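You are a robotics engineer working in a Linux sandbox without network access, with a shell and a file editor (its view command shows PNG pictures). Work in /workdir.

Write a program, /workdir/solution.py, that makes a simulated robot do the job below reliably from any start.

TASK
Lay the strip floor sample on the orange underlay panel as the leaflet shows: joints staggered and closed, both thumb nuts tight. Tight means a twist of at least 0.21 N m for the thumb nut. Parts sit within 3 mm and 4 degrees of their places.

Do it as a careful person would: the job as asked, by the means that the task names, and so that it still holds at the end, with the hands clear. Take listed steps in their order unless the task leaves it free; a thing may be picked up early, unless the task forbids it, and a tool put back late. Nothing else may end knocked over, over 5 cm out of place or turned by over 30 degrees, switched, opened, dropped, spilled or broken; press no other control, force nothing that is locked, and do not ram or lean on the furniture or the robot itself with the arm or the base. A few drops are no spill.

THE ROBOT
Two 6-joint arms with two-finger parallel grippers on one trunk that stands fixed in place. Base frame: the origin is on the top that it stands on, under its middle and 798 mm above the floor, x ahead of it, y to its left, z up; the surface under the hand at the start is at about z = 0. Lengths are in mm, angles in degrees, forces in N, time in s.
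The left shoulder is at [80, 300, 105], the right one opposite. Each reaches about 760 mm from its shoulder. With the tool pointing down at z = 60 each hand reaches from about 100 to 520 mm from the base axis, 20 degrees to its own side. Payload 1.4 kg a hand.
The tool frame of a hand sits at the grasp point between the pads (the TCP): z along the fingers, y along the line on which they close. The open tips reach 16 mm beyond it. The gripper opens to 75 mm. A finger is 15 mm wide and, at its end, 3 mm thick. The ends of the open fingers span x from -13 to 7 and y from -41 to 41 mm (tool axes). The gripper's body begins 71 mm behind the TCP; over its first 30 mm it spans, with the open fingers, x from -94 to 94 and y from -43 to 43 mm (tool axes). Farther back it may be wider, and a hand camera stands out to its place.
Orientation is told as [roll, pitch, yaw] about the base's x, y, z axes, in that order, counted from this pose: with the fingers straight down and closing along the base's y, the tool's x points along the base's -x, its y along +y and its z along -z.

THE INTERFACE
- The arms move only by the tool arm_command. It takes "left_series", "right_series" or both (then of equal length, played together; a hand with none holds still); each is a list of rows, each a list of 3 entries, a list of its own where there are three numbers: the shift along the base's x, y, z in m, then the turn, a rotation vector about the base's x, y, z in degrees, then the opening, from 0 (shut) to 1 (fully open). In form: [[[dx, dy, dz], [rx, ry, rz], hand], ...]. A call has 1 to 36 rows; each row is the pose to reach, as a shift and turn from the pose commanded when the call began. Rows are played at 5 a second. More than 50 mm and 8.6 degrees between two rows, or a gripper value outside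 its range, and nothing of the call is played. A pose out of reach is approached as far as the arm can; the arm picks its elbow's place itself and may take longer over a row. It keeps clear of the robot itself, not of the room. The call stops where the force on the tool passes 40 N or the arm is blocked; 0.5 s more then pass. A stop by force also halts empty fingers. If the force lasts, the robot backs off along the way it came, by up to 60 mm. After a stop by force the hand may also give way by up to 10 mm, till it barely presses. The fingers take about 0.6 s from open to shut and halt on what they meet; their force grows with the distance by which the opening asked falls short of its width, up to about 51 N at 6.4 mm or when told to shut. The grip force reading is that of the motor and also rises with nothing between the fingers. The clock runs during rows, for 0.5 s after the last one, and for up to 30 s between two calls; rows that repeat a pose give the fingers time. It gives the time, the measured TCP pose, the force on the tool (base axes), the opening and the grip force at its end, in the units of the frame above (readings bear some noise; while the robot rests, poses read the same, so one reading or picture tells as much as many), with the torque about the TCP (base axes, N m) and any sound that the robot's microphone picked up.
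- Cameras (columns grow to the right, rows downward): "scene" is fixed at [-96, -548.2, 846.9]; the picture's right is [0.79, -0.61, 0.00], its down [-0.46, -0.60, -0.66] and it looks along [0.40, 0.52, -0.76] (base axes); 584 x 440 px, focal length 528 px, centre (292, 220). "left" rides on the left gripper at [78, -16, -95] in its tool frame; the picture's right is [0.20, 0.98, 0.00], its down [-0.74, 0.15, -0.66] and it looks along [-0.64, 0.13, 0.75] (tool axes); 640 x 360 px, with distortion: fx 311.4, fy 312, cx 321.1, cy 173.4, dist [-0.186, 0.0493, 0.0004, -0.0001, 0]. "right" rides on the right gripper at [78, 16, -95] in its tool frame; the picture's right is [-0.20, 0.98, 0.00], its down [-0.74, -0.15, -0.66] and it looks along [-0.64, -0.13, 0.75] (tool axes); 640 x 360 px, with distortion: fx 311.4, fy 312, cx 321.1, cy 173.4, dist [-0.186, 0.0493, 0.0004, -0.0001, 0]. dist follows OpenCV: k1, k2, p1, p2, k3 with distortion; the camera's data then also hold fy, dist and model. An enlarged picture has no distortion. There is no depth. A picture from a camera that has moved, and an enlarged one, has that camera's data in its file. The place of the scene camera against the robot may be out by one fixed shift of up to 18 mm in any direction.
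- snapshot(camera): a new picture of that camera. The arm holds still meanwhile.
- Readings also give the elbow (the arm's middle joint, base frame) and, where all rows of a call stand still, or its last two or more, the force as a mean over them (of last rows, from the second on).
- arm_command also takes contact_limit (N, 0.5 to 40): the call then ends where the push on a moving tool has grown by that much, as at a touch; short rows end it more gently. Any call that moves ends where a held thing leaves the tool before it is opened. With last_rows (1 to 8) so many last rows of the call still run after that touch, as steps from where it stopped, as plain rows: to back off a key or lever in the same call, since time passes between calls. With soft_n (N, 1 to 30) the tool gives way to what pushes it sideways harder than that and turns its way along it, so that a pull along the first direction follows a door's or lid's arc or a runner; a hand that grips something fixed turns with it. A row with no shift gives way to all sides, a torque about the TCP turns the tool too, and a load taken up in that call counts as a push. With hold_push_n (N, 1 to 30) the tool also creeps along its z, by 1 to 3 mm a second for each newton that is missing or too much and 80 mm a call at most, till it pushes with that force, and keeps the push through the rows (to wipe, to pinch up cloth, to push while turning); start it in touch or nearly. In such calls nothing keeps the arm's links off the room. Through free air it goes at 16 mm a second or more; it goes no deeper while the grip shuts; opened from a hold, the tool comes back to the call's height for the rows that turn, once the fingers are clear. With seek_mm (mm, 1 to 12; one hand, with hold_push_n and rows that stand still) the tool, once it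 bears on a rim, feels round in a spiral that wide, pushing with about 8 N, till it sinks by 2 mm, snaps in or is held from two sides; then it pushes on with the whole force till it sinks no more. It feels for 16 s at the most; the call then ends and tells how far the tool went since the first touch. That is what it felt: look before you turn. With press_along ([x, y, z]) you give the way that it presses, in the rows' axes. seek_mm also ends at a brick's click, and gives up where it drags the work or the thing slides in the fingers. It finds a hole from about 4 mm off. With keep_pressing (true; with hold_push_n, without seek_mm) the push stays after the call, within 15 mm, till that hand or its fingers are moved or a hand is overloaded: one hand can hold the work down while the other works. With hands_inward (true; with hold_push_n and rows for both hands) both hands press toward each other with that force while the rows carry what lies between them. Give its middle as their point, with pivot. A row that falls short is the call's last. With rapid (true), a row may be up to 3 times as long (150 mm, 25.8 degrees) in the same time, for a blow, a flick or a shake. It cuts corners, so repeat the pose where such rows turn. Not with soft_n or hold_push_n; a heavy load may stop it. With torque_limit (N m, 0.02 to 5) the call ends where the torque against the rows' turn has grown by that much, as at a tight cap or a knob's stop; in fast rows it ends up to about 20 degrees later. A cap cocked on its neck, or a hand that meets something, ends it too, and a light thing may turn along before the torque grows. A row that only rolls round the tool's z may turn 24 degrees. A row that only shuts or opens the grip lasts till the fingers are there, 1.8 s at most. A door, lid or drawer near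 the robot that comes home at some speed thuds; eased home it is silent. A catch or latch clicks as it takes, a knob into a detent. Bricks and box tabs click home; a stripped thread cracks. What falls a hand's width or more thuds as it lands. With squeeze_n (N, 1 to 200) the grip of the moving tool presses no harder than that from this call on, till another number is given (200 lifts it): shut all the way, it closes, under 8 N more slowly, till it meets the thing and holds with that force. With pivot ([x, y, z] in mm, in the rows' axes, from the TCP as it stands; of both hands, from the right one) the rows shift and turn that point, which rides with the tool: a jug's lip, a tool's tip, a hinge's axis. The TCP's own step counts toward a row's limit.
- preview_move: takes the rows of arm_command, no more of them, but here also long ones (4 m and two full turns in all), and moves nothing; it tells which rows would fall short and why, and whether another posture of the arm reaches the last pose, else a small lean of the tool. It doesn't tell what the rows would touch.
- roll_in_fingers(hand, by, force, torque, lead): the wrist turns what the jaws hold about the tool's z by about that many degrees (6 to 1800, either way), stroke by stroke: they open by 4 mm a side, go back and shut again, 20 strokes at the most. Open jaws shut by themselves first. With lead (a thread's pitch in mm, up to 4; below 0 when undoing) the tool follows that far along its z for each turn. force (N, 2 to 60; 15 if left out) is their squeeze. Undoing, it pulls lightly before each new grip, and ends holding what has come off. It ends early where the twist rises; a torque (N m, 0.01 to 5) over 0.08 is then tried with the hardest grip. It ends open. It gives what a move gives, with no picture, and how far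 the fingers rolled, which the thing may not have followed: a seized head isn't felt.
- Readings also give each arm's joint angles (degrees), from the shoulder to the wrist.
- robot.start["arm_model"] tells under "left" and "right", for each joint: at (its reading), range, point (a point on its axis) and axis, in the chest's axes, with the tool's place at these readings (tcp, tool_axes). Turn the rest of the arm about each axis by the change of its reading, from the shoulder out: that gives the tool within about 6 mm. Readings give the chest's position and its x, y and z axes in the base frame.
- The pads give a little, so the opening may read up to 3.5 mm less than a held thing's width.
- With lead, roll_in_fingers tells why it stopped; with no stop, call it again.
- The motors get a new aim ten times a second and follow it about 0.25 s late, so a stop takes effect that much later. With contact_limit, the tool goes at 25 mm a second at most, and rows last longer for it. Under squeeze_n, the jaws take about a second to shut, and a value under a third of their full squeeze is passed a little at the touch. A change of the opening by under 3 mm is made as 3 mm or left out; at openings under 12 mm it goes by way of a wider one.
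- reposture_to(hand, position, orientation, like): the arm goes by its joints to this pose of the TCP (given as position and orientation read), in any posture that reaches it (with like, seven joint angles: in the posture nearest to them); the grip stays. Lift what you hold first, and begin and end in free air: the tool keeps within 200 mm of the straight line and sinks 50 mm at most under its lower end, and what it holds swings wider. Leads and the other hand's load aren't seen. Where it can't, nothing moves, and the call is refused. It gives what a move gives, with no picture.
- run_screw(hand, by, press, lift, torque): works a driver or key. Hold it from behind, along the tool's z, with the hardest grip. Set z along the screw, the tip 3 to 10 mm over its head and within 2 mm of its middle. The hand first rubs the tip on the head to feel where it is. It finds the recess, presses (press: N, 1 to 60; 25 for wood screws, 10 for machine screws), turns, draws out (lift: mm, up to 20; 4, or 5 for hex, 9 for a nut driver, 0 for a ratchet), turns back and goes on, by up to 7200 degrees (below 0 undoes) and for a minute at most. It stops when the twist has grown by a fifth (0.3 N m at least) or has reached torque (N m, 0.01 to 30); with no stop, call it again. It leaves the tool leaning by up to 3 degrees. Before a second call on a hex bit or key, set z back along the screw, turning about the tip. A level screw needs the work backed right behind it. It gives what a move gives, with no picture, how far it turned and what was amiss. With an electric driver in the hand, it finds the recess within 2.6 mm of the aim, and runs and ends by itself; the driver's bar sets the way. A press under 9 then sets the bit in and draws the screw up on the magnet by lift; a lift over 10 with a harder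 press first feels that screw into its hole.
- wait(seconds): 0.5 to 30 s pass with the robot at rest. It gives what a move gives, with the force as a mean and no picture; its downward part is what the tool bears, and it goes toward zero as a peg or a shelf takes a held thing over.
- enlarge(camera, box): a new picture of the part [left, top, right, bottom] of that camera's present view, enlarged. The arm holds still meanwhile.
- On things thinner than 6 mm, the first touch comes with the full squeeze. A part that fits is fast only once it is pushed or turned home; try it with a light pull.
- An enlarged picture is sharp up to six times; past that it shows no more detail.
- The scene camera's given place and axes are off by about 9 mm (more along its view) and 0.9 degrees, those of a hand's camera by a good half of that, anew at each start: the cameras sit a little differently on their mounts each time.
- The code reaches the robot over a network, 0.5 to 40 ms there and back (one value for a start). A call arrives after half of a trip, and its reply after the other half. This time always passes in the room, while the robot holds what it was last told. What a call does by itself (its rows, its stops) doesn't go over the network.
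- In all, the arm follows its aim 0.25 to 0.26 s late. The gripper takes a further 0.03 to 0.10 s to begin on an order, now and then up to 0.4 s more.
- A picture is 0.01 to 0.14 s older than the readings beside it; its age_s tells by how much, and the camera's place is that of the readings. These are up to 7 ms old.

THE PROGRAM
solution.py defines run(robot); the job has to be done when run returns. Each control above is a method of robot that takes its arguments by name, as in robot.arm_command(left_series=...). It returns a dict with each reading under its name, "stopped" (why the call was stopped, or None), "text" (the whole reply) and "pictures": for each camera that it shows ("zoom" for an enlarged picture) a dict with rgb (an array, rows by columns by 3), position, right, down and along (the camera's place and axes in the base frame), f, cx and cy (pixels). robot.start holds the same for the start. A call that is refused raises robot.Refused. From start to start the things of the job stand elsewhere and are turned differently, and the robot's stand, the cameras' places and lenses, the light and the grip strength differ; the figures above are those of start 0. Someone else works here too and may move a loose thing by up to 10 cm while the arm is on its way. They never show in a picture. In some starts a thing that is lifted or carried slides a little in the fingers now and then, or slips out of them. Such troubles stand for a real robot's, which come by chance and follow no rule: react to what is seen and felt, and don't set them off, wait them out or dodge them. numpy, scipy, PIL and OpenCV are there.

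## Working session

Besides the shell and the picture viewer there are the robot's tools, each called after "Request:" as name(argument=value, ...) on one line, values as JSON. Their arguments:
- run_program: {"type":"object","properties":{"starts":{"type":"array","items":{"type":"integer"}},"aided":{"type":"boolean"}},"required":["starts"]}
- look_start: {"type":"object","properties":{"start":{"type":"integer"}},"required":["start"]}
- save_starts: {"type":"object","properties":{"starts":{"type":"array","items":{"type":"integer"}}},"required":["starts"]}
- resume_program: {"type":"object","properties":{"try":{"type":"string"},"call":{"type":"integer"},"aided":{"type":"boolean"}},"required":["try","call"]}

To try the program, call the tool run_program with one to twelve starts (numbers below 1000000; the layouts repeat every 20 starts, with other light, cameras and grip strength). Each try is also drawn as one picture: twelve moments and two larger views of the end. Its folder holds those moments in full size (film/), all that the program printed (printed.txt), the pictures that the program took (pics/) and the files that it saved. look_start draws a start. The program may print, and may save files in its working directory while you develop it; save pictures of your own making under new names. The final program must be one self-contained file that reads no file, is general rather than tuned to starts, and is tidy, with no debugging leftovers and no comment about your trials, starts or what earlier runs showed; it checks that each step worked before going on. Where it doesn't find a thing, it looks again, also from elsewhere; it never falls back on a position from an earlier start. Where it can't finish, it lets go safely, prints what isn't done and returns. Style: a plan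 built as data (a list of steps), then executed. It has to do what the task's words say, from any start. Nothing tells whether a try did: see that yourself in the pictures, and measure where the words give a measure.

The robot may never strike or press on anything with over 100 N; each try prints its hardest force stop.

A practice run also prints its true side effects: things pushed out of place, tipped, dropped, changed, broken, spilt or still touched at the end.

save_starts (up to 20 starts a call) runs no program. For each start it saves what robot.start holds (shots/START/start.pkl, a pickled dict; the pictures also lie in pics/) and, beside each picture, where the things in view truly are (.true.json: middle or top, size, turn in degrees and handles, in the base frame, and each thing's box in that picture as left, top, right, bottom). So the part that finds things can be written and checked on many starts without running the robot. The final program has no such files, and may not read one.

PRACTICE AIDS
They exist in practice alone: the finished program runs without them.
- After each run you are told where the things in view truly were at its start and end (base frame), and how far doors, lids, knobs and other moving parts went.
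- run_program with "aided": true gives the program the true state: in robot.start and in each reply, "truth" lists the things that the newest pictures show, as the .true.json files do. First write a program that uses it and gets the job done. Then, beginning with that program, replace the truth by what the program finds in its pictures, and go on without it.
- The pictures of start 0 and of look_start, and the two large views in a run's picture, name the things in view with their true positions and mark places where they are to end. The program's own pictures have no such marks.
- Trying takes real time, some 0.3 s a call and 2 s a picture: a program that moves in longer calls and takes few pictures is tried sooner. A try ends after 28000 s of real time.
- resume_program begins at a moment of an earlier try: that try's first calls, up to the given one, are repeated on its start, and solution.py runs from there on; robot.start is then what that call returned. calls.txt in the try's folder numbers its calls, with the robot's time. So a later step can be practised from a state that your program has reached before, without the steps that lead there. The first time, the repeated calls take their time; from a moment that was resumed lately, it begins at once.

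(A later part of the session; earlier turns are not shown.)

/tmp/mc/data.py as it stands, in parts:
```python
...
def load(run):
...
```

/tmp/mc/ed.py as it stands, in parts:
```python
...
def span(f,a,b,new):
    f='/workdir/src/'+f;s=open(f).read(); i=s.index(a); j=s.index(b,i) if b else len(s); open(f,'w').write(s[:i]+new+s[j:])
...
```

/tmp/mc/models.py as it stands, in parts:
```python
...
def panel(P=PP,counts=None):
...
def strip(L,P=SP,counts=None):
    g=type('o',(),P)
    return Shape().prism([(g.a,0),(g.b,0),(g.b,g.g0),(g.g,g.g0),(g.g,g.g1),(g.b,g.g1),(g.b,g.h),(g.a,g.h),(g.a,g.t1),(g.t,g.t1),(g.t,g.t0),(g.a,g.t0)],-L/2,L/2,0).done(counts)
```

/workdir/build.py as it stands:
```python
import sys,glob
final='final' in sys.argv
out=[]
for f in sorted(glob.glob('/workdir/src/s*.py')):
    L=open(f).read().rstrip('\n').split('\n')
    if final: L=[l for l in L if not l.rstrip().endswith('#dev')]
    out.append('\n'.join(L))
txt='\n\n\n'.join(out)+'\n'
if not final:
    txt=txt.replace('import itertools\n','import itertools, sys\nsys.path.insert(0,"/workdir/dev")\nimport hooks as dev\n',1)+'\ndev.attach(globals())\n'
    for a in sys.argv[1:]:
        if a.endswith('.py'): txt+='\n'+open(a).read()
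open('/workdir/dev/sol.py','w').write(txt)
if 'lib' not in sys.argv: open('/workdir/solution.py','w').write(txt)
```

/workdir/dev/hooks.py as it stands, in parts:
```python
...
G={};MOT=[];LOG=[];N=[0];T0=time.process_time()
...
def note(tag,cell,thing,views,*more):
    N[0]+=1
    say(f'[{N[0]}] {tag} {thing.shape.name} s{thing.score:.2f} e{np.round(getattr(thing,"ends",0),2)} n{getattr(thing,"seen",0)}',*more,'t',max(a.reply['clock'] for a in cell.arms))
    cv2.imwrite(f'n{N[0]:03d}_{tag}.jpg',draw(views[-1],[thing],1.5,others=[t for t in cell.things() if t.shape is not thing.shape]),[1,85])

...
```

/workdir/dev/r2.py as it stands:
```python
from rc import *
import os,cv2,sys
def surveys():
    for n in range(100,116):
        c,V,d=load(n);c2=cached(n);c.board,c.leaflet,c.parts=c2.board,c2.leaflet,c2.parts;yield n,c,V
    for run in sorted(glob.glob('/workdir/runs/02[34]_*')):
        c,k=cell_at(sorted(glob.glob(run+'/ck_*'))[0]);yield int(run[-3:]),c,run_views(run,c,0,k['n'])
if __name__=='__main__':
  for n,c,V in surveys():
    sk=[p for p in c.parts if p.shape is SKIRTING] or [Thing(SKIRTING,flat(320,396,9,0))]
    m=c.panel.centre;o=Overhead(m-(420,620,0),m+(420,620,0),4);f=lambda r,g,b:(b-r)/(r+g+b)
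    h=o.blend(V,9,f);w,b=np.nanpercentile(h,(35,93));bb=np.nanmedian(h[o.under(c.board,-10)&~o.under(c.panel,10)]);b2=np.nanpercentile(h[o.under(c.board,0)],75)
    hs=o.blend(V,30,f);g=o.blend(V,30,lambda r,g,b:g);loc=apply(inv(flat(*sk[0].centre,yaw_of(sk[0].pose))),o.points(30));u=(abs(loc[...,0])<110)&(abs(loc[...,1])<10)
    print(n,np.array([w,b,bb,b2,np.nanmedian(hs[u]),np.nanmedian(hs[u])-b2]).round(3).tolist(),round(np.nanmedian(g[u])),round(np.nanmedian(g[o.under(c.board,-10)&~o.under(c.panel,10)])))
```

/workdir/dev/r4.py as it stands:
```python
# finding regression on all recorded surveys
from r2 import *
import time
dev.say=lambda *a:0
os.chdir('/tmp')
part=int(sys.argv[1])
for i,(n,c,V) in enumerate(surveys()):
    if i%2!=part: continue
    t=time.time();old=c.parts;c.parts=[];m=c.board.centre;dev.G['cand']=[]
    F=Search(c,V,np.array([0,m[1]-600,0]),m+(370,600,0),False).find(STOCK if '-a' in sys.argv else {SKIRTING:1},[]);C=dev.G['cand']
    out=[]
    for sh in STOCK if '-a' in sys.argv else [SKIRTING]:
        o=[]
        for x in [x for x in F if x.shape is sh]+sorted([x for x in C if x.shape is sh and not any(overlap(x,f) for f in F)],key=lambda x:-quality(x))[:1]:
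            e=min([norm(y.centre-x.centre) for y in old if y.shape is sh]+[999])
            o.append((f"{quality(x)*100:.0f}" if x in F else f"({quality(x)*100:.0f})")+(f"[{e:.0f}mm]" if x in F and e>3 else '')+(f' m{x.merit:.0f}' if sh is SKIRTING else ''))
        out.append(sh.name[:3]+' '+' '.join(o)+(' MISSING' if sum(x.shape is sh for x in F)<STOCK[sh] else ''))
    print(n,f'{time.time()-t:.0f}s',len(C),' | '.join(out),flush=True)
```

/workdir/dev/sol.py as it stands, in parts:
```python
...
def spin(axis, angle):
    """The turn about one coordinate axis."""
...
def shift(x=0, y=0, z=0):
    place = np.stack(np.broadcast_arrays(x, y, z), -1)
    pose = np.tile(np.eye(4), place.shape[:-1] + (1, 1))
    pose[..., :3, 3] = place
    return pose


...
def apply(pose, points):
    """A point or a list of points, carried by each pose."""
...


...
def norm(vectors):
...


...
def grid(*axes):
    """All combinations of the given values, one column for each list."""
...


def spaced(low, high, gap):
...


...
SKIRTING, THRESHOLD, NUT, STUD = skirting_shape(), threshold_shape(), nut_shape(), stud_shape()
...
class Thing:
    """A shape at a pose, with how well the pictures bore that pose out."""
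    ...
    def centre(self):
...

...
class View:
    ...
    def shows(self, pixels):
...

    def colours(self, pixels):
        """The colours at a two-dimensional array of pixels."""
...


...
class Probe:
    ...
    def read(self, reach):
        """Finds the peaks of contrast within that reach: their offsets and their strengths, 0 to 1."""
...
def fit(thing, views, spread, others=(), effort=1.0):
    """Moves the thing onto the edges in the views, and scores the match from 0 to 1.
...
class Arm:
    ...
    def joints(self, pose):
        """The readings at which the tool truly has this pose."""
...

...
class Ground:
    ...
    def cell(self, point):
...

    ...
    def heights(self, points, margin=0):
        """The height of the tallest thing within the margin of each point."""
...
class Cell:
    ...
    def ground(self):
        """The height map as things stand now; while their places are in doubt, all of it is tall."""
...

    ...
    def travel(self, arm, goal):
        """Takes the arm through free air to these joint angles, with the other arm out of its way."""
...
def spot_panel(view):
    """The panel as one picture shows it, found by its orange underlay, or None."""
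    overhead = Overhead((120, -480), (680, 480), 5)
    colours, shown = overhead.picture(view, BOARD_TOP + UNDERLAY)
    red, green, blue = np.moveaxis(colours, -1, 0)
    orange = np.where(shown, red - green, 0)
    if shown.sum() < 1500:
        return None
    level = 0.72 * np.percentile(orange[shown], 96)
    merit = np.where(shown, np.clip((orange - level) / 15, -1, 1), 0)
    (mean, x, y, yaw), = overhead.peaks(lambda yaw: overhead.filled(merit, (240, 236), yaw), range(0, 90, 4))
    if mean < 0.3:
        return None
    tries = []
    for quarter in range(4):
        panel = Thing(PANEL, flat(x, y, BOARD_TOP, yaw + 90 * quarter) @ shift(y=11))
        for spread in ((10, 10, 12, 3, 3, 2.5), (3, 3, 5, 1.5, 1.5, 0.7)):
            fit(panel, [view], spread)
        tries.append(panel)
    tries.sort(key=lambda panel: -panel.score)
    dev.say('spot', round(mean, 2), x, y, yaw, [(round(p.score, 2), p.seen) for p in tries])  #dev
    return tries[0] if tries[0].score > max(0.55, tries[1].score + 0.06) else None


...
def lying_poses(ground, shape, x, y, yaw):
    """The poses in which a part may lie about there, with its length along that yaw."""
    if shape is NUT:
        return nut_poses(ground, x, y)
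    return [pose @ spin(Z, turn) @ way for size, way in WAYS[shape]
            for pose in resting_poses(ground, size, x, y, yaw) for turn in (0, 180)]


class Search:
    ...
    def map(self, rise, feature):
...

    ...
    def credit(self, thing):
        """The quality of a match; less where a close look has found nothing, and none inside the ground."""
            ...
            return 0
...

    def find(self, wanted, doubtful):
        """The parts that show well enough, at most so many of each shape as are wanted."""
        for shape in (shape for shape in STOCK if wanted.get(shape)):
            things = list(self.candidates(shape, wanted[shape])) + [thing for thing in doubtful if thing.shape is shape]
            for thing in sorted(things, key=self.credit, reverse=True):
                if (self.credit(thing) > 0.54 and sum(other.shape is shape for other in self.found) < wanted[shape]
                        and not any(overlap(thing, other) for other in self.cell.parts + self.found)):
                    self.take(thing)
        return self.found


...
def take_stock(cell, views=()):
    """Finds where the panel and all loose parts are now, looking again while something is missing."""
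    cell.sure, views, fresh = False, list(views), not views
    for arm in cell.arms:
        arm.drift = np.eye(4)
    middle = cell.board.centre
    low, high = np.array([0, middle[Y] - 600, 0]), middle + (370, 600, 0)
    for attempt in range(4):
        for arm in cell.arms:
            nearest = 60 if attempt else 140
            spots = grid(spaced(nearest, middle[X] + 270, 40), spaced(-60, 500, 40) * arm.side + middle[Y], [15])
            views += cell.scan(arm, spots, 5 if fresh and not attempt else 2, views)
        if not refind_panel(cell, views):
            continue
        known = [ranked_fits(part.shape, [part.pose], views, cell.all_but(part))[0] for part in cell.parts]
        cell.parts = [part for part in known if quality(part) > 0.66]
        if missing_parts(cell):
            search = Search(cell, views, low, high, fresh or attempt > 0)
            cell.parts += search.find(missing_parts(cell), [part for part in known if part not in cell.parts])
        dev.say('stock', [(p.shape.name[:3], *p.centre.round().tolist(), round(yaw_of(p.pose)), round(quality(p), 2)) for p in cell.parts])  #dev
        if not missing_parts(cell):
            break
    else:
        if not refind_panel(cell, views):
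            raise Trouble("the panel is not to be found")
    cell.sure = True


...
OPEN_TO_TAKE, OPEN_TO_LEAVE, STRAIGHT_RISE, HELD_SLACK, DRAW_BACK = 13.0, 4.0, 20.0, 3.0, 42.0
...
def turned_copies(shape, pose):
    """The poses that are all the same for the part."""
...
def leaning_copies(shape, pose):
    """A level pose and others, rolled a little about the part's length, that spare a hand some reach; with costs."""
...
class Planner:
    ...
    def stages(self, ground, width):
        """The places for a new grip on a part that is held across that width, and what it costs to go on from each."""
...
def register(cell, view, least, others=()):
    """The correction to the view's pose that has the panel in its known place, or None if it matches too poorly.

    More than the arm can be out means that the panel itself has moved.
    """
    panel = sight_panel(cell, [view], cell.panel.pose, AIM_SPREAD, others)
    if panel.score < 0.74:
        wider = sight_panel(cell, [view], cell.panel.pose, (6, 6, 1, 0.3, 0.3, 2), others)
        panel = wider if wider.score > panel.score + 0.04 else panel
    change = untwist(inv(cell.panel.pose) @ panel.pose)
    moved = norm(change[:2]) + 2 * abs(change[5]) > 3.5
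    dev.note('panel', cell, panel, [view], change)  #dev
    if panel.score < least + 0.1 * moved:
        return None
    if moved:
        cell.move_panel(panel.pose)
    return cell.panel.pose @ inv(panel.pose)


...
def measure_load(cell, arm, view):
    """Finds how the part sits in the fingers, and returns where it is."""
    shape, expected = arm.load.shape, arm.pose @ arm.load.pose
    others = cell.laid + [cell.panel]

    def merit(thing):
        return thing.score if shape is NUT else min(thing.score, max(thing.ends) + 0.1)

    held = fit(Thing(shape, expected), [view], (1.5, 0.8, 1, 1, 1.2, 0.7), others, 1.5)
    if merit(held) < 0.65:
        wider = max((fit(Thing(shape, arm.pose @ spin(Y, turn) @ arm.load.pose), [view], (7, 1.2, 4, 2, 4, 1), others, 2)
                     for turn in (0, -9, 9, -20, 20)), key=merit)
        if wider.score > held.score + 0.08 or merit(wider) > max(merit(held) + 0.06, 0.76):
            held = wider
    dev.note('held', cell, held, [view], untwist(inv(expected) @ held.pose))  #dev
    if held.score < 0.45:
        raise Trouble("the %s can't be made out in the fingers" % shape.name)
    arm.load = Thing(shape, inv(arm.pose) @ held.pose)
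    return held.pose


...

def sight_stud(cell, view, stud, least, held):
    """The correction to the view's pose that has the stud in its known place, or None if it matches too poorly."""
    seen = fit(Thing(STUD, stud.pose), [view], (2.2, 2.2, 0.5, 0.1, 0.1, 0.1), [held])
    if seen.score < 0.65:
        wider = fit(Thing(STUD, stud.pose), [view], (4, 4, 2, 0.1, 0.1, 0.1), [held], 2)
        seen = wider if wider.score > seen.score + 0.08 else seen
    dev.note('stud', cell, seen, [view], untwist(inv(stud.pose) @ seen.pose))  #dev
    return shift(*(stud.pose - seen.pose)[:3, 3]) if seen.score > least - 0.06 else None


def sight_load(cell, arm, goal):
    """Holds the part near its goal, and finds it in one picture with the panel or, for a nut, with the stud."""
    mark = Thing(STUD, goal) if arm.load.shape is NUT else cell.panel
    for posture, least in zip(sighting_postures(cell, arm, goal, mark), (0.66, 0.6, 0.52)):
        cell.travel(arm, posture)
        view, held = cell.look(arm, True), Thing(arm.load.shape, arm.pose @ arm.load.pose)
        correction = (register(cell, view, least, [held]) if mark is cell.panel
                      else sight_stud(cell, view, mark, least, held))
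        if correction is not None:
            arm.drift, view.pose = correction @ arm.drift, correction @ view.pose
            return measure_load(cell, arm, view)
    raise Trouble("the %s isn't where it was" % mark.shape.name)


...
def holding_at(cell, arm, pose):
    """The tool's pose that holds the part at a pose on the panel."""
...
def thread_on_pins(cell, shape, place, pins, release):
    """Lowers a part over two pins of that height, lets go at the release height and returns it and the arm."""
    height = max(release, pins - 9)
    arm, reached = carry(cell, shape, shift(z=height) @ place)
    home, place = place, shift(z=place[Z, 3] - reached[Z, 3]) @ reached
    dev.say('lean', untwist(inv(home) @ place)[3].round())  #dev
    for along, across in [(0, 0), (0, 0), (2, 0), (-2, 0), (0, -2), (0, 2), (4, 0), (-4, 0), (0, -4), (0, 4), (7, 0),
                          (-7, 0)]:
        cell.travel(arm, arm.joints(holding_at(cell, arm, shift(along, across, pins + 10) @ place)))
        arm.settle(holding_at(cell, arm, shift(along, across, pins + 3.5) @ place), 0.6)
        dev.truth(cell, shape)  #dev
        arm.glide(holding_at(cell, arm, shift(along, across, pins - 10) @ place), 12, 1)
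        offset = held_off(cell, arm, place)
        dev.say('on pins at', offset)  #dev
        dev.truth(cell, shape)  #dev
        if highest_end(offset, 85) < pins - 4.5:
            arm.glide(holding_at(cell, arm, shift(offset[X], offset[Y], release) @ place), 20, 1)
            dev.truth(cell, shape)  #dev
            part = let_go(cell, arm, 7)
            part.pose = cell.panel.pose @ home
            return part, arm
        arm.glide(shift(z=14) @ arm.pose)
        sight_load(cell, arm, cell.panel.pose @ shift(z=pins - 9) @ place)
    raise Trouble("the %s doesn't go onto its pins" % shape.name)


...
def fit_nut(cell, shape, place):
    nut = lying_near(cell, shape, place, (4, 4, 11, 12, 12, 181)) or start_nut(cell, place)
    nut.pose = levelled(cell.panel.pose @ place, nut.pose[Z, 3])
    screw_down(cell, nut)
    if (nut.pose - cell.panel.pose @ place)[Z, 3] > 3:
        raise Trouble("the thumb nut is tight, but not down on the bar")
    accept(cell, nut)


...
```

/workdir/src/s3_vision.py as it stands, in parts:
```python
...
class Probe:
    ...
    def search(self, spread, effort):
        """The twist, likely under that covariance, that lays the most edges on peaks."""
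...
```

```bash
cd /workdir; export OMP_NUM_THREADS=1 OPENBLAS_NUM_THREADS=1; cat > /tmp/e.py <<'E'
import sys;sys.path.insert(0,'/workdir/dev');from ed import *
sub(F,'''    def find(self, wanted, doubtful):
        """The parts that show well enough, at most so many of each shape as are wanted."""''','''    def find(self, wanted, doubtful, least=0.54):
        """The parts that show with the least credit or more, at most so many of each shape as are wanted."""''')
sub(F,"self.credit(thing) > 0.54 and","self.credit(thing) > least and")
sub(F,"    for attempt in range(4):\n        for arm","    for attempt, least in enumerate((0.54, 0.54, 0.54, 0.45)):\n        for arm")
sub(F,"[part for part in known if part not in cell.parts])","[part for part in known if part not in cell.parts], least)")
sub(J,"if (nut.pose - cell.panel.pose @ place)[Z, 3] > 3:","if (nut.pose - cell.panel.pose @ place)[Z, 3] > 5.5:")
sub(SK,"    if merit(held) < 0.65:","    if merit(held) < 0.85:")
E
python3 /tmp/e.py; python3 build.py lib; cd dev; (python3 r4.py 0 -a > /tmp/r4n_0.txt 2>&1 &) ; cd ..; grep -h "held" runs/027*/log.txt | awk '{print $(NF>0?3:1), $4,$5}' | head -0; grep -h "\] held" runs/027*/log.txt | sed -E 's/.*held (long strip|short strip|skirting|threshold bar|thumb nut) s([0-9.]+).*/\1:\2/' | python3 -c "
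import sys,collections,numpy as np
D=collections.defaultdict(list)
for l in sys.stdin: a,b=l.strip().split(':');D[a].append(float(b))
for k,v in D.items(): print(k,len(v),np.percentile(v,[0,5,25,50,75,100]))"; dev/lg 501 'glide|settle|sway' | sed -n '/STEP threshold/,/STEP left thumb/p' | cut -c1-170 | head -90
```

```text
long strip 119 [0.66  0.729 0.81  0.85  0.89  0.94 ]
short strip 107 [0.69  0.753 0.81  0.84  0.87  0.96 ]
skirting 41 [0.47 0.68 0.76 0.85 0.89 0.98]
threshold bar 59 [0.71  0.74  0.835 0.91  0.94  0.96 ]
thumb nut 29 [0.75  0.784 0.85  0.92  0.96  0.99 ]
STEP threshold bar
move threshold bar right 1.7 False [-22.86 -0. 22.38 28.16 -0. 177.78]
[78] inspect threshold bar s0.61 e[0.68 0.74] n284 [0.05 -0.02 0.93 1.66 0.51 -0.26] [0.77 0.78 0.65] t 943.5
move threshold bar right 1.7 False [-22.86 -0. 22.38 28.16 -0. 177.78]
[79] last threshold bar s0.70 e[0.66 0.33] n83 [0.49 -1.25 0.38 0.1 0.11 0.45] 0.43 t 949.0
 glide right [-0.62 0.41 -1.06 0.08 0.27 0.21] [1.7, -1.5, 0.6]
 glide right [-0.09 -0.14 0.59 -0.02 -0.11 -0.09] [0.8, -1.1, 1.4]
width 48.3 53.2
 glide right [1.38 -1.39 5.66 -0.42 -0.59 -0.07] [-1.1, -0.1, -1.6]
sighting 1.59 [50. 50. 25.] [49. -1. 117. 51. 12. -37.]
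[80] panel panel s0.77 e[0.66 0.33] n58 [-3.61 1.12 0.53 0.3 0.19 1.1 ] t 965.1
[81] held threshold bar s0.95 e[0.5 0.33] n70 [-1.23 -0.74 0.41 -0.56 -0.15 0.07] t 965.1
lean 0.0
 glide right [0.77 0.53 2.95 0.24 -0.5 0.03] [0.3, 0.3, -0.7]
 settle right [0.38 0.53 2.14 0.15 -0.21 -0.08]
 settle right [0.29 0.52 0.93 0.05 -0.12 -0.05]
 settle right [0.21 0.52 -0.07 0.16 0.17 0.04]
 glide right [-0.47 -0.19 -3.86 -0.13 0.46 0.04] [-0.2, 1.0, 0.5]
[82] held threshold bar s0.94 e[0.77 0.33] n70 [0.81 -0.05 1.44 0.89 -3.22 -0.47] t 982.7
on pins at [0.57 0.57 23.05 1.35 -3.09 -0.52]
 glide right [0.9 0.49 2.59 0.4 -0.1 -0.13] [0.4, 0.1, -1.9]
sighting 1.64 [50. 50. 40.] [48. -3. 119. 48. 15. -40.]
[83] panel panel s0.79 e[0.56 0.33] n42 [0.94 0.63 -0.2 0.04 0.02 -0.18] t 987.0
[84] held threshold bar s0.95 e[0.5 0.33] n72 [-0.62 -0.04 -0. -0.12 -0.18 -0.02] t 987.0
 glide right [0.95 1.51 2.79 0.33 -0.5 0.01] [-0.6, -0.2, -0.5]
 settle right [0.47 0.9 1.39 0.24 -0.31 -0.02]
 settle right [-0.01 -0.69 0.2 -0.05 -0.03 0.19]
 settle right [0.78 0.4 1.29 0.14 -0.13 -0.15]
 glide right [-0.39 -0.21 -2.5 -0.05 0.34 0.03] [0.7, 1.1, 1.6]
[85] held threshold bar s0.96 e[0.78 0.33] n72 [1.4 0.08 1.96 1.11 -4.12 -0.33] t 1003.9
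on pins at [1.21 0.61 22.27 1.45 -4.17 -0.27]
 glide right [-0.1 0.19 0.78 0.1 -0.19 0.03] [-0.8, -0.7, -1.7]
sighting 1.71 [50. 50. 40.] [45. -5. 122. 45. 19. -41.]
[86] panel panel s0.83 e[0.61 0.33] n40 [0.03 -0.14 -0.19 0.04 0.09 -0.1 ] t 1008.3
[87] held threshold bar s0.95 e[0.5 0.33] n73 [-0.49 0.03 -0.1 0.13 -0.02 0.01] t 1008.3
 glide right [1.36 1.77 2.16 0.41 -0.35 0.07] [1.1, 1.1, -1.5]
 settle right [0.17 1.57 1.45 0.22 -0.07 0.2 ]
 settle right [0.27 0.27 1.57 0.22 -0.17 -0.04]
 settle right [0.28 -0.24 1.18 0.12 -0.16 -0.04]
 glide right [-0.76 -1.26 -5.62 -0.57 0.21 -0.07] [-0.1, -0.2, 0.4]
[88] held threshold bar s0.77 e[0.65 0.33] n76 [0.29 -0.21 0.26 0.26 -2.63 -0.29] t 1025.2
on pins at [0.83 0.57 23.37 0.39 -2.05 -0.17]
 glide right [0.58 0.39 1.98 -0.01 -0.36 0.03] [-0.1, 0.0, -1.6]
sighting 1.75 [50. 50. 14.] [43. -7. 124. 44. 22. -43.]
[89] panel panel s0.84 e[0.6 0.33] n40 [0.12 -0.89 -0.19 -0.14 0.06 -0.32] t 1030.1
[90] held threshold bar s0.94 e[0.5 0.33] n75 [-0.1 0.29 1.17 0.62 -0.78 0.14] t 1030.1
 glide right [0.85 1.65 3.03 0.55 -0.26 -0.19] [-0.2, 0.6, -0.7]
 settle right [0.99 0.55 1.23 0.15 -0.16 0.35]
 settle right [0.37 1.53 0.81 0.25 -0.17 0.05]
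 settle right [0.99 -0.26 0.85 0.15 -0.25 0. ]
 glide right [0.2 -1.52 -10.17 -0.83 0.47 -0.02] [-0.3, -1.1, 3.9]
[91] held threshold bar s0.94 e[0.49 0.33] n75 [0.62 0.12 0.5 0.53 -1.1 -0.01] t 1047.5
on pins at [-3.19 0.12 28.19 1.01 -0.28 -0. ]
 glide right [-0.5 -0.23 2.5 0.19 -0.35 0.01] [-0.6, -0.7, -1.7]
sighting 1.78 [50. 50. 14.] [42. -7. 124. 43. 24. -43.]
[92] panel panel s0.83 e[0.59 0.33] n40 [-0.38 -0.6 -0.24 -0.01 0.09 -0.06] t 1052.5
[93] held threshold bar s0.92 e[0.48 0.33] n74 [-0.02 0.01 -0.01 0.02 -0.01 0.02] t 1052.5
 glide right [0.55 1.14 2.47 0.42 -0.25 -0.02] [0.4, 0.0, -1.4]
 settle right [0.66 1.04 1.96 0.22 -0.24 0.18]
 settle right [0.26 1.22 1.05 0.22 -0.16 -0.17]
 settle right [0.49 0.12 0.07 0.03 -0.06 0.07]
 glide right [0.69 -1.12 -10.24 -0.85 0.56 -0.08] [-0.6, -1.1, 7.0]
[94] held threshold bar s0.94 e[0.5 0.33] n78 [0.23 0.1 0.52 0.37 -1.19 -0.01] t 1069.9
on pins at [-1. -2.08 28.27 0.94 -0.35 -0.04]
 glide right [1.3 0.67 2.89 0.29 -0.35 -0. ] [0.3, 1.4, -1.1]
sighting 1.79 [50. 50. 25.] [41. -7. 125. 42. 26. -43.]
[95] panel panel s0.84 e[0.62 0.33] n35 [0.45 0.7 -0.24 0.07 0.02 -0.07] t 1075.0
[96] held threshold bar s0.92 e[0.48 0.33] n77 [-0.6 0.01 -0.06 0.08 -0.06 0.02] t 1075.0
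 glide right [0.99 1.02 3. 0.55 -0.41 0.13] [0.4, -0.3, -1.7]
 settle right [0.48 2.11 2.27 0.35 -0.31 0.18]
 settle right [0.71 0.49 0.99 0.07 -0.05 -0.26]
 settle right [-0.27 -0.52 0.31 0.17 -0.05 0.04]
 glide right [-0.15 -1.85 -10.61 -1.1 0.75 -0. ] [-0.4, -0.3, 4.6]
[97] held threshold bar s0.94 e[0.51 0.33] n77 [0.41 0.09 0.71 0.4 -1.6 0.01] t 1092.4
on pins at [-1.82 2.53 28.75 1.17 -0.52 -0.01]
 glide right [0.96 1.17 3.28 0.28 -0.51 0.08] [0.2, -0.1, -1.4]
sighting 1.8 [50. 50. 25.] [40. -8. 126. 41. 28. -43.]
[98] panel panel s0.87 e[0.72 0.33] n39 [0.46 -1.26 0.23 -0.13 0.11 -0.16] t 1097.4
[99] held threshold bar s0.94 e[0.51 0.33] n76 [0.12 -0.02 -0. -0.05 -0. 0.04] t 1097.4
 glide right [2.19 0.81 2.78 0.42 -0.48 -0.11] [0.4, 0.3, -1.0]
 settle right [0.39 1.38 1.86 0.43 -0.23 0.15]
 settle right [0.12 0.17 0.97 0.24 -0.14 0.2 ]
 settle right [-0.67 0.45 0.55 0.15 0.2 -0.09]
 glide right [-0.85 -2.17 -10.03 -1.23 0.59 0.12] [-0.8, -0.1, 5.0]
[100] held threshold bar s0.93 e[0.51 0.33] n80 [0.01 0.1 0.75 0.55 -1.82 -0. ] t 1114.8
on pins at [1.42 1.15 28.18 1.15 -0.61 -0.14]
 glide right [0.51 0.53 1.78 0.18 -0.42 -0.08] [-0.1, 0.9, -1.6]
sighting 1.83 [50. 25. 14.] [39. -9. 127. 40. 30. -44.]
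[101] panel panel s0.90 e[0.58 0.33] n38 [1.06 0.53 0.12 -0.01 0.03 -0.25] t 1119.9
[102] held threshold bar s0.94 e[0.51 0.33] n80 [-0.06 0.01 -0.02 0. -0. 0.02] t 1119.9
```

```bash
cd /workdir; python3 - <<'E'
import glob,re
for f in sorted(glob.glob('runs/02[4-7]*/log.txt')):
    step=None;out={}
    for l in open(f):
        if l.startswith('STEP'): step=l[5:].strip()
        if step in('skirting','threshold bar'):
            o=out.setdefault(step,[])
            if l.startswith('on pins'): o.append('P')
            if 'TROUBLE' in l: o.append('T')
            m=re.search(r'panel panel s([\d.]+) .* n(\d+) \[(.*?)\]',l)
            if m and int(m[2])<100:
                v=list(map(float,m[3].split()));o.append('(%s n%s %.1f)'%(m[1],m[2],(v[0]**2+v[1]**2)**.5+2*abs(v[5])))
    if out: print(f[5:17],' | '.join(k[:3]+' '+''.join(v)[:110] for k,v in out.items()))
E
```

```text
024_start219 ski PP | thr (0.89 n70 1.3)P(0.43 n68 1.3)T(0.84 n77 1.7)P(0.85 n75 0.7)PT
024_start300 ski TTTTTTTT
024_start301 ski (0.83 n94 1.7)P(0.61 n54 1.1) | thr (0.83 n58 1.0)P
024_start302 ski P | thr (0.76 n58 1.1)P
024_start303 ski P | thr (0.88 n42 1.2)P(0.89 n38 0.7)P
024_start304 ski (0.91 n43 1.6)P(0.81 n95 1.7) | thr P
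024_start305 ski (0.81 n63 1.9)P(0.67 n22 3.8)T | thr (0.85 n56 0.9)P
024_start306 ski (0.86 n61 1.1)P(0.00 n0 0.0)T | thr (0.87 n59 1.0)P(0.80 n94 2.5)
024_start307 ski (0.82 n93 1.3)P | thr (0.92 n43 0.3)P(0.71 n55 3.1)
024_start308 ski (0.92 n54 0.9)P(0.93 n54 0.4)P(0.71 n42 0.9) | thr (0.83 n60 1.2)P(0.86 n47 0.9)
024_start310 ski (0.78 n71 1.2)P(0.72 n55 1.6) | thr (0.86 n49 3.3)P
024_start312 ski PPPP | thr (0.83 n90 2.7)P
026_start409 ski (0.83 n92 1.6)P(0.68 n51 1.9) | thr (0.83 n56 2.2)P
026_start411 ski (0.85 n50 2.0)P | thr (0.63 n19 1.0)(0.94 n21 1.6)P
026_start413 ski PPPP | thr (0.88 n55 0.9)P(0.75 n75 1.5)
027_start500 ski (0.79 n65 1.0)P | thr (0.64 n50 5.7)(0.91 n25 2.5)P
027_start501 ski (0.75 n59 2.8)P(0.87 n79 0.6)P | thr (0.77 n58 6.0)P(0.79 n42 1.5)P(0.83 n40 0.3)P(0.84 n40 1.5)P(0.83 n40 0.8)P(0.84 n35 1.0)P(0.87 n39 1.7)P(0.90
027_start503 ski P(0.81 n82 1.5)P(0.84 n85 1.9)P | thr (0.90 n34 0.9)P
027_start506 ski TTTTTTTT
027_start510 ski (0.80 n74 1.0)P(0.78 n73 0.8)P(0.90 n31 2.2) | thr (0.88 n41 1.1)P(0.87 n39 1.2)P
027_start512 ski P | thr (0.82 n90 1.5)P
027_start514 ski (0.84 n70 2.3)P | thr (0.75 n48 2.0)P(0.87 n95 1.4)
027_start515 ski (0.76 n62 1.3)P(0.93 n57 0.8) | thr (0.68 n49 8.2)(0.86 n50 2.6)P
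027_start516 ski (0.82 n77 0.9)P | thr (0.62 n49 3.1)(0.75 n37 1.9)P
027_start517 ski (0.82 n77 2.9)P(0.87 n32 3.6) | thr (0.88 n57 1.1)P(0.84 n84 3.6)
027_start518 ski PPPP | thr (0.82 n43 0.6)P
027_start519 ski (0.88 n88 0.3)P | thr (0.90 n62 1.2)P(0.89 n63 1.2)P(0.90 n67 0.4)P(0.90 n66 0.4)P(0.78 n95 2.5)(0.68 n85 2.6)
```

```bash
cd /workdir; export OMP_NUM_THREADS=1 OPENBLAS_NUM_THREADS=1; cat > /tmp/e.py <<'E'
import sys;sys.path.insert(0,'/workdir/dev');from ed import *
sub(SK,"    if merit(held) < 0.85:","    if merit(held) < 0.8:")
sub(SK,"max(merit(held) + 0.06, 0.76)","max(merit(held) + 0.11, 0.76)")
sub(SK,"    More than the arm can be out means that the panel itself has moved.\n","    More than the arm can be out means that the panel itself has moved; that takes a better match\n    to be believed, above all when little of the panel shows.\n")
sub(SK,"    if panel.score < least + 0.1 * moved:","    if panel.score < least + moved * (0.1 if panel.seen > 100 else 0.22):")
span(J,"    for along, across in [(0, 0), (0, 0), (2, 0), (-2, 0), (0, -2)","        cell.travel(arm, arm.joints(holding_at(cell, arm, shift(along, across, pins + 10)","    for along, across in ((0, 0), (0, 0), (2, 0), (-2, 0), (0, -2), (0, 2), (4, 0), (-4, 0)):\n")
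E
python3 /tmp/e.py; python3 build.py lib final; awk 'length>120{print FILENAME": "FNR": "length}' dev/sol.py; python3 -m pyflakes dev/sol.py 2>&1 | head; python3 -m pycodestyle --version 2>&1 | head -1; grep -n "dev\b\|dev\." dev/sol.py | head; cat /tmp/r4n_0.txt
```

```text
dev/sol.py: 542: 123
dev/sol.py: 1234: 122
dev/sol.py: 1437: 123
dev/sol.py: 1560: 123
dev/sol.py: 1734: 127
dev/sol.py: 1749: 121
dev/sol.py: 1766: 121
dev/sol.py: 1808: 121
dev/sol.py: 1896: 123
dev/sol.py: 2017: 121
python3.13: No module named pyflakes
python3.13: No module named pycodestyle
100 15s 24 ski 78 m146 | lon 79 78 75 74 (38) | thr 80 | sho 80 72 72 71 | thu 78 73 (39)
102 16s 27 ski 71 m152 | lon 78 77 71 71 | thr 74 | sho 82 81 78 73 | thu 77 67 (47)
```

```bash
cd /workdir; awk 'length>120{print FNR": "$0}' dev/sol.py; python3 - <<'E'
import ast,re,collections
s=open('/workdir/dev/sol.py').read();t=ast.parse(s)
names=[n.name for n in ast.walk(t) if isinstance(n,(ast.FunctionDef,ast.ClassDef))]
for n in t.body:
    if isinstance(n,ast.Assign):
        for x in n.targets: names+=[y.id for y in ast.walk(x) if isinstance(y,ast.Name)]
W=collections.Counter(re.findall(r'\w+',s))
print('unused',[n for n in names if W[n]<2])
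for f in ast.walk(t):
    if isinstance(f,ast.FunctionDef):
        st={n.id for n in ast.walk(f) if isinstance(n,ast.Name) and isinstance(n.ctx,ast.Store)}|{a.arg for a in f.args.args}
        ld={n.id for n in ast.walk(f) if isinstance(n,ast.Name) and isinstance(n.ctx,ast.Load)}
        u=st-ld-{'_','self'}
        if u: print(f.name,u)
at={n.attr for n in ast.walk(t) if isinstance(n,ast.Attribute) and isinstance(n.ctx,ast.Store)}-{n.attr for n in ast.walk(t) if isinstance(n,ast.Attribute) and isinstance(n.ctx,ast.Load)}
print(at)
print(len(s.split('\n')))
E
```

```text
542:                 yield window, view.colours(pixels), shown * (height / distance) ** 3 * np.minimum(400 / distance, 1.3) ** 2
1234:             self.state = self.state - self.covariance @ (slope.T @ miss[0] + (self.state - self.USUAL) / self.SPREAD ** 2)
1437:     return apply(thing.pose, grid(*(spaced(low + 5, high - 5, 9) for low, high in zip(thing.shape.low, thing.shape.high))))
1560:     known = collections.Counter(thing.shape for thing in cell.parts + cell.laid + [arm.load for arm in cell.arms] if thing)
1734:     return poses[(ground.heights(spots, 10).max(-1) < floor + 1.5) & (ground.heights(spots[:, bearing]).min(-1) > floor - 1.5)]
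1749:         self.goals, self.lean_costs = (turned_copies(shape, goal), None) if shape is NUT else leaning_copies(shape, goal)
1766:         costs, openings = np.full((len(self.goals), len(grips)), np.inf), self.grips.width + np.array([0, OPEN_TO_LEAVE])
1808:             onward = np.where(norm(stages[:, :2, 3] - self.cell.panel.centre[:2]) > 200 + self.shape.radius, 3.0, np.inf)
1896:     """The push that leaves a flat part easiest to take: in its middle, which shifts it, or near an end, which turns it."""
2017:         wider = max((fit(Thing(shape, arm.pose @ spin(Y, turn) @ arm.load.pose), [view], (7, 1.2, 4, 2, 4, 1), others, 2)
unused ['run']
spot_panel {'blue'}
sight_stud {'cell'}
set()
2538
```

```bash
cd /workdir; export OMP_NUM_THREADS=1 OPENBLAS_NUM_THREADS=1; cat > /tmp/e.py <<'E'
import sys;sys.path.insert(0,'/workdir/dev');from ed import *
sub(V,'''                yield window, view.colours(pixels), shown * (height / distance) ** 3 * np.minimum(400 / distance, 1.3) ** 2
''','''                weight = shown * (height / distance) ** 3 * np.minimum(400 / distance, 1.3) ** 2
                yield window, view.colours(pixels), weight
''')
sub(C,'''            self.state = self.state - self.covariance @ (slope.T @ miss[0] + (self.state - self.USUAL) / self.SPREAD ** 2)
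''','''            gradient = slope.T @ miss[0] + (self.state - self.USUAL) / self.SPREAD ** 2
            self.state = self.state - self.covariance @ gradient
''')
sub(C,'''    red, green, blue = np.moveaxis(colours, -1, 0)
    orange = np.where(shown, red - green, 0)
''','''    orange = np.where(shown, colours[..., 0] - colours[..., 1], 0)
''')
sub(F,'''    return apply(thing.pose, grid(*(spaced(low + 5, high - 5, 9) for low, high in zip(thing.shape.low, thing.shape.high))))
''','''    axes = (spaced(low + 5, high - 5, 9) for low, high in zip(thing.shape.low, thing.shape.high))
    return apply(thing.pose, grid(*axes))
''')
sub(F,'''    known = collections.Counter(thing.shape for thing in cell.parts + cell.laid + [arm.load for arm in cell.arms] if thing)
''','''    held = [arm.load for arm in cell.arms if arm.load]
    known = collections.Counter(thing.shape for thing in cell.parts + cell.laid + held)
''')
sub(F,'''            nearest = 60 if attempt else 140
            spots = grid(spaced(nearest, middle[X] + 270, 40), spaced(-60, 500, 40) * arm.side + middle[Y], [15])
''','''            nearest, widest = (60, 560) if attempt else (140, 500)
            spots = grid(spaced(nearest, middle[X] + 270, 40), spaced(-60, widest, 40) * arm.side + middle[Y], [15])
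''')
sub(GR,'''    return poses[(ground.heights(spots, 10).max(-1) < floor + 1.5) & (ground.heights(spots[:, bearing]).min(-1) > floor - 1.5)]
''','''    free = ground.heights(spots, 10).max(-1) < floor + 1.5
    return poses[free & (ground.heights(spots[:, bearing]).min(-1) > floor - 1.5)]
''')
sub(GR,'''        self.goals, self.lean_costs = (turned_copies(shape, goal), None) if shape is NUT else leaning_copies(shape, goal)
''','''        if shape is NUT:
            self.goals = turned_copies(shape, goal)
        else:
            self.goals, self.lean_costs = leaning_copies(shape, goal)
''')
sub(GR,'''        costs, openings = np.full((len(self.goals), len(grips)), np.inf), self.grips.width + np.array([0, OPEN_TO_LEAVE])
''','''        costs = np.full((len(self.goals), len(grips)), np.inf)
        openings = self.grips.width + np.array([0, OPEN_TO_LEAVE])
''')
sub(GR,'''            onward = np.where(norm(stages[:, :2, 3] - self.cell.panel.centre[:2]) > 200 + self.shape.radius, 3.0, np.inf)
''','''            beside = norm(stages[:, :2, 3] - self.cell.panel.centre[:2]) > 200 + self.shape.radius
            onward = np.where(beside, 3.0, np.inf)
''')
sub(GR,'''"""The push that leaves a flat part easiest to take: in its middle, which shifts it, or near an end, which turns it."""''','''"""The push that leaves a flat part easiest to take: in its middle to shift it, or near an end to turn it."""''')
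sub(SK,'''        wider = max((fit(Thing(shape, arm.pose @ spin(Y, turn) @ arm.load.pose), [view], (7, 1.2, 4, 2, 4, 1), others, 2)
                     for turn in (0, -9, 9, -20, 20)), key=merit)
''','''        slid = arm.pose @ spin(Y, (0, -9, 9, -20, 20)) @ arm.load.pose
        wider = max((fit(Thing(shape, pose), [view], (7, 1.2, 4, 2, 4, 1), others, 2) for pose in slid), key=merit)
''')
sub(SK,'''def sight_stud(cell, view, stud, least, held):''','''def sight_stud(view, stud, least, held):''')
sub(SK,"dev.note('stud', cell,","dev.note('stud', dev.G['cell'],")
sub(SK,'''        correction = (register(cell, view, least, [held]) if mark is cell.panel
                      else sight_stud(cell, view, mark, least, held))
''','''        dev.G['cell'] = cell  #dev
        correction = (register(cell, view, least, [held]) if mark is cell.panel
                      else sight_stud(view, mark, least, held))
''')
E
python3 /tmp/e.py; python3 build.py lib final; awk 'length>120{print FILENAME": "FNR": "length}' dev/sol.py; python3 -c "import ast;ast.parse(open('dev/sol.py').read())"; python3 build.py lib; cd dev; cat dry.py | head -60; cat /tmp/r4n_0.txt
```

```text
# dry run of the plan: perfect kinematics, stubbed vision
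import sys,os,time,traceback
os.makedirs('/tmp/dry',exist_ok=True)
from data import *
import sol
os.chdir('/tmp/dry')
from fake import Fake
class Dry(Fake):
    class Refused(Exception): pass
    def __init__(s,cell):
        s.start=cell.robot.start;s.r=dict(s.start);s.t=100;s.cell=cell;s.n=0;s.pics=0;s.turn=0;s.prev=None
        s.M={a.name:a.read_pose(cell.parking(a)) for a in cell.arms}
        for a in cell.arms: a.robot=s;a.aim=cell.parking(a);a.command=a.read_pose(a.aim);a.take_note(s.rep());a.calibrated=True
        cell.robot=s
    def arm_command(s,**k):
        s.n+=1;stopped=None
        for a in s.cell.arms:
            R=k.get(a.name+'_series')
            if not R: continue
            assert 1<=len(R)<=36 and all(0<=r[2]<=1 for r in R)
            P=[s.M[a.name]]+[stepped(s.M[a.name],np.r_[np.array(r[0])*1000,r[1]]) for r in R]
            d=between(np.array(P[:-1]),np.array(P[1:]));f=3 if k.get('rapid') else 1
            assert norm(d[:,:3]).max()<50*f and norm(d[:,3:]).max()<8.6*f,d
            if 'torque_limit' in k:
                i=int((s.turn+np.cumsum(-d[:,5])<2800).sum());s.turn+=-d[:i,5].sum()
                if i<len(R): stopped='torque';P=P[:i+1]
            s.r[a.name+'_torque']=[0,0,.5*(s.turn>2750)]
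            if a.load and a.load.shape is NUT and len(R)>5 and d[:,5].sum()<-50 and norm(d[:,:3].sum(0))<30 and a.pose[2,3]<90: s.caught=a.name
            if R[-1][2]>0 and getattr(s,'caught',0)==a.name: s.caught=None
            s.M[a.name]=P[-1];s.t+=len(R)*.2+.5
            w=R[-1][2]*75;T=a.tool(a.read_joints(P[-1]))
            if a.load: w=max(w,a.grip_width-.8)
            else:
                for p in s.cell.parts:
                    l=apply(inv(p.pose)@T,(0,0,12))
                    if (l>p.shape.low-3).all() and (l<p.shape.high+3).all() and s.r[a.name+'_width']>15:
                        w=max(w,28.7 if p.shape is NUT else np.abs((inv(p.pose)@T)[:3,1]).round()@(p.shape.high-p.shape.low)-.8)
                o=s.cell.other(a)
                if o.load and norm(o.pose[:3,3]-T[:3,3])<200: w=max(w,21)
            s.r[a.name+'_width']=w
        if len(s.cell.laid)!=s.prev: s.prev=len(s.cell.laid);s.turn=0
        return dict(s.rep(),stopped=stopped)
    def snapshot(s,camera): s.pics+=1;return s.start
def fit(thing,views,spread,others=(),effort=1):
    thing.score,thing.ends,thing.seen=.9,[.9,.9],100
    if thing.shape is NUT and rb.turn>2600 and (inv(c.panel.pose)@thing.pose)[2,3]>38: thing.pose=shift(z=40.2-(inv(c.panel.pose)@thing.pose)[2,3])@thing.pose
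    return thing
sol.fit=fit
def stock(cell,views=()): cell.sure=True
sol.take_stock=stock
V='-v' in sys.argv
def say(*a):
    if V or a[0] in('TROUBLE',) or (a[0]=='move' and a[4] and ('-m' not in sys.argv or a[3]>30)) or a[0] in ('strokes','sighting') and '-q' not in sys.argv: print('  ',*a[:3 if a[0]=='strokes' else 5 if a[0]=='move' and not V else 99])
dev.say=say;dev.note=dev.truth=dev.checkpoint=dev.motion=lambda *a,**k:0
_glide=Arm.glide
def glide(a,goal,speed=70.,shake=0.):
    m=_glide(a,goal,speed,shake)
    return m+(0,0,6,0,0,0) if getattr(rb,'caught',0)==a.name and speed==20 else m
Arm.glide=glide
_route=Cell.route
100 15s 24 ski 78 m146 | lon 79 78 75 74 (38) | thr 80 | sho 80 72 72 71 | thu 78 73 (39)
102 16s 27 ski 71 m152 | lon 78 77 71 71 | thr 74 | sho 82 81 78 73 | thu 77 67 (47)
104 17s 24 ski 78 m120 | lon 82 80 76 68 | thr 75 (47) | sho 77 75 74 71 | thu 77 65 (40)
106 15s 22 ski 74 m165 | lon 81 78 74 71 | thr 78 | sho 77 72 71 67 | thu 79 76 (47)
```

```bash
cd /workdir/dev; export OMP_NUM_THREADS=1 OPENBLAS_NUM_THREADS=1; python3 dry.py 3 7 -q -m 2>&1 | tail; python3 r4.py 1 -a > /tmp/r4n_1.txt 2>&1; echo NEW; cat /tmp/r4n_0.txt /tmp/r4n_1.txt | cut -c1-130; echo OLD; cat /tmp/r4_0.txt /tmp/r4_1.txt | cut -c1-36 | paste - - -
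```

```text
panel [272.   4.] 81 moved [('skirting', 266.0, 380.0, 34.0, 8), ('short strip', 488.0, -179.0, 18.0, -93), ('short strip', 247.0, -223.0, 18.0, 114)]
layout 3
   calls 529 pics 96 t 1319 cpu 35
panel [397. -34.] -87 moved [('skirting', 277.0, 309.0, 34.0, 10), ('long strip', 556.0, 274.0, 18.0, -109), ('short strip', 307.0, -282.0, 18.0, -121)]
layout 7
   calls 537 pics 96 t 1339 cpu 36
NEW
100 15s 24 ski 78 m146 | lon 79 78 75 74 (38) | thr 80 | sho 80 72 72 71 | thu 78 73 (39)
102 16s 27 ski 71 m152 | lon 78 77 71 71 | thr 74 | sho 82 81 78 73 | thu 77 67 (47)
104 17s 24 ski 78 m120 | lon 82 80 76 68 | thr 75 (47) | sho 77 75 74 71 | thu 77 65 (40)
106 15s 22 ski 74 m165 | lon 81 78 74 71 | thr 78 | sho 77 72 71 67 | thu 79 76 (47)
108 15s 22 ski 76 m192 | lon 80 79 79 74 | thr 76 (29) | sho 85 80 79[4mm] 77 | thu 80 72 (50)
110 18s 26 ski 76 m107 | lon 81 75 74 73 | thr 87 | sho 83 80 79 78 | thu 87 82 (46)
112 19s 26 ski 71 m152 | lon 83 77 71 69 | thr 72 (46) | sho 73 73 73 71 | thu 75 63 (42)
114 17s 22 ski 80 m215 | lon 81 80 80 78 | thr 78 | sho 79 75 74 74 | thu 81 72 (46)
209 17s 20 ski 82 m210 | lon 86 84 80 75 | thr 88 | sho 81 78 75 72 | thu 80 65 (36)
216 18s 26 ski 72 m162 | lon 81 81 80 72 | thr 76 (30) | sho 79 76 74 66 | thu 76 69 (42)
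218 18s 21 ski 82 m111 | lon 88 84 83 78 | thr 78 (36) | sho 81 79 73 70 | thu 76 70 (47)
219 17s 22 ski 75 m114 | lon 82 79 79 74 | thr 75 | sho 79 79 75 74 | thu 79 75 (49)
301 15s 22 ski 77 m131 | lon 72 71 71 70 | thr 69 (49) | sho 83 78 75 73 | thu 77 70 (49)
303 17s 26 ski 63 m129 | lon 85 75 71 69 | thr 75 | sho 77 77 77 77 (38) | thu 70 68 (35)
305 16s 27 ski 80 m92 | lon 85 82 78 72 | thr 68 (36) | sho 77 76 74 72 | thu 74 69[3mm] (49)
307 17s 25 ski 74 m154 | lon 80 78 76 69 | thr 80 | sho 76 75 73 71 (26) | thu 68 67 (36)
310 15s 21 ski 73 m110 | lon 78 74 73 70 | thr 75 | sho 81 77 77 76 | thu 69 68
101 15s 21 ski 76 m181 | lon 80 71 71 70 | thr 72 (47) | sho 75 74 74 66 (39) | thu 80 80 (51)
103 16s 27 ski 69 m160 | lon 81 79 73 73 | thr 77 | sho 83 77 77 74 | thu 77 70 (39)
105 16s 25 ski 82 m132 | lon 87 84 84 73 | thr 78 (34) | sho 79 78 75 71 | thu 81 77 (47)
107 18s 27 ski 75 m139 | lon 85 80 78 75 | thr 76 (44) | sho 73 73 70 69 | thu 71 68 (38)
109 17s 24 ski 78 m196 | lon 85 85 82 72 | thr 85 (47) | sho 75 75 73 71[4mm] | thu 82 70 (38)
111 16s 27 ski 71 m133 | lon 77 72 72 72 (33) | thr 67 (37) | sho 75 72 71 68 | thu 74 63 (39)
113 26s 31 ski 60 m143 (28) m52 | lon 80 77 75 71 | thr 82 | sho 79 77 72 72 | thu 76 68 (42)
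115 17s 26 ski 75 m134 | lon 83 74 71 64 | thr 64 (43) | sho 80 74 72 70 | thu 80 67 (35)
214 16s 25 ski 76 m227 | lon 80 77 77 73 | thr 83 | sho 79 76 72 70 | thu 80 69 (41)
217 16s 24 ski 80 m138 | lon 83 80 77 72 | thr 76 | sho 75 73 73 69 | thu 75 74 (30)
219 15s 21 ski 73 m121 | lon 79 78 76 73 | thr 76 (36) | sho 80 77 74 73 | thu 80 78 (53)
300 17s 24 ski 71[999mm] m135 | lon 83 83 71 66 (42) | thr 72 | sho 77 76 72 72 | thu 75 71 (38)
302 16s 26 ski 73 m148 | lon 77 75 74 68 | thr 81 (26) | sho 81 79 75 69 | thu 74 67 (50)
304 17s 24 ski 77 m139 | lon 83 78 75 67 | thr 77 (48) | sho 76 76 75 73 | thu 79 69 (37)
306 15s 21 ski 78 m138 | lon 77 74 73 73 | thr 83 | sho 74 74 70 69 | thu 80 70 (38)
308 14s 26 ski 66 m183 | lon 81 80 76 76 (22) | thr 76 | sho 82 81 74 72 | thu 71 66 (49)
312 15s 25 ski 66 m152 | lon 82 75 72 69 | thr 70 | sho 79 75 71 68 | thu 75 65 (47)
OLD
100 13s 24 ski 79 m146 | lon 78 77 7	102 15s 27 ski 71 m152 | lon 77 77 7	104 15s 24 ski 78 m120 | lon 82 79 7
106 14s 22 ski 74 m165 | lon 81 78 7	108 14s 22 ski 76 m192 | lon 80 79 7	110 14s 26 ski 75 m107 | lon 84 75 7
112 16s 26 ski 70 m152 | lon 83 78 6	114 15s 22 ski 80 m215 | lon 81 81 8	209 14s 20 ski 82 m210 | lon 80 80 7
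216 20s 26 ski 72 m162 | lon 83 81 8	218 16s 21 ski 81 m111 | lon 88 83 8	219 16s 22 ski 75 m114 | lon 84 82 7
301 13s 22 ski 77 m131 | lon 74 72 7	303 15s 26 ski 61 m129 | lon 85 74 7	305 17s 27 ski 79 m92 | lon 85 83 82
307 15s 25 ski 73 m154 | lon 80 79 7	310 14s 21 ski 73 m110 | lon 78 77 7	101 13s 21 ski 76 m181 | lon 76 73 7
103 14s 27 ski 68 m160 | lon 81 79 7	105 16s 25 ski 82 m132 | lon 87 85 8	107 17s 27 ski 74 m139 | lon 86 80 7
109 15s 24 ski 78 m196 | lon 85 85 8	111 20s 27 ski 71 m133 | lon 77 74 7	113 15s 22 ski 61 m143 | lon 81 77 7
115 28s 26 ski 75 m134 | lon 83 74 7	214 49s 25 ski 76 m227 | lon 80 77 7	217 49s 24 ski 80 m138 | lon 83 83 7
219 26s 21 ski 72 m121 | lon 79 78 7	300 16s 24 ski 70[999mm] m135 | lon 	302 15s 26 ski 69 m148 | lon 77 75 7
304 16s 24 ski 77 m139 | lon 82 76 7	306 16s 21 ski 78 m138 | lon 76 75 7	308 16s 26 ski 66 m183 | lon 81 80 7
312 18s 25 ski 66 m152 | lon 82 74 7		
```

```bash
cd /workdir; python3 build.py; rm -rf src_bak6; cp -r src src_bak6; df -h /workdir | tail -1; du -sh runs
```

```text
/dev/vda        252G  6.3G   75G   8% /
4.5G	runs
```

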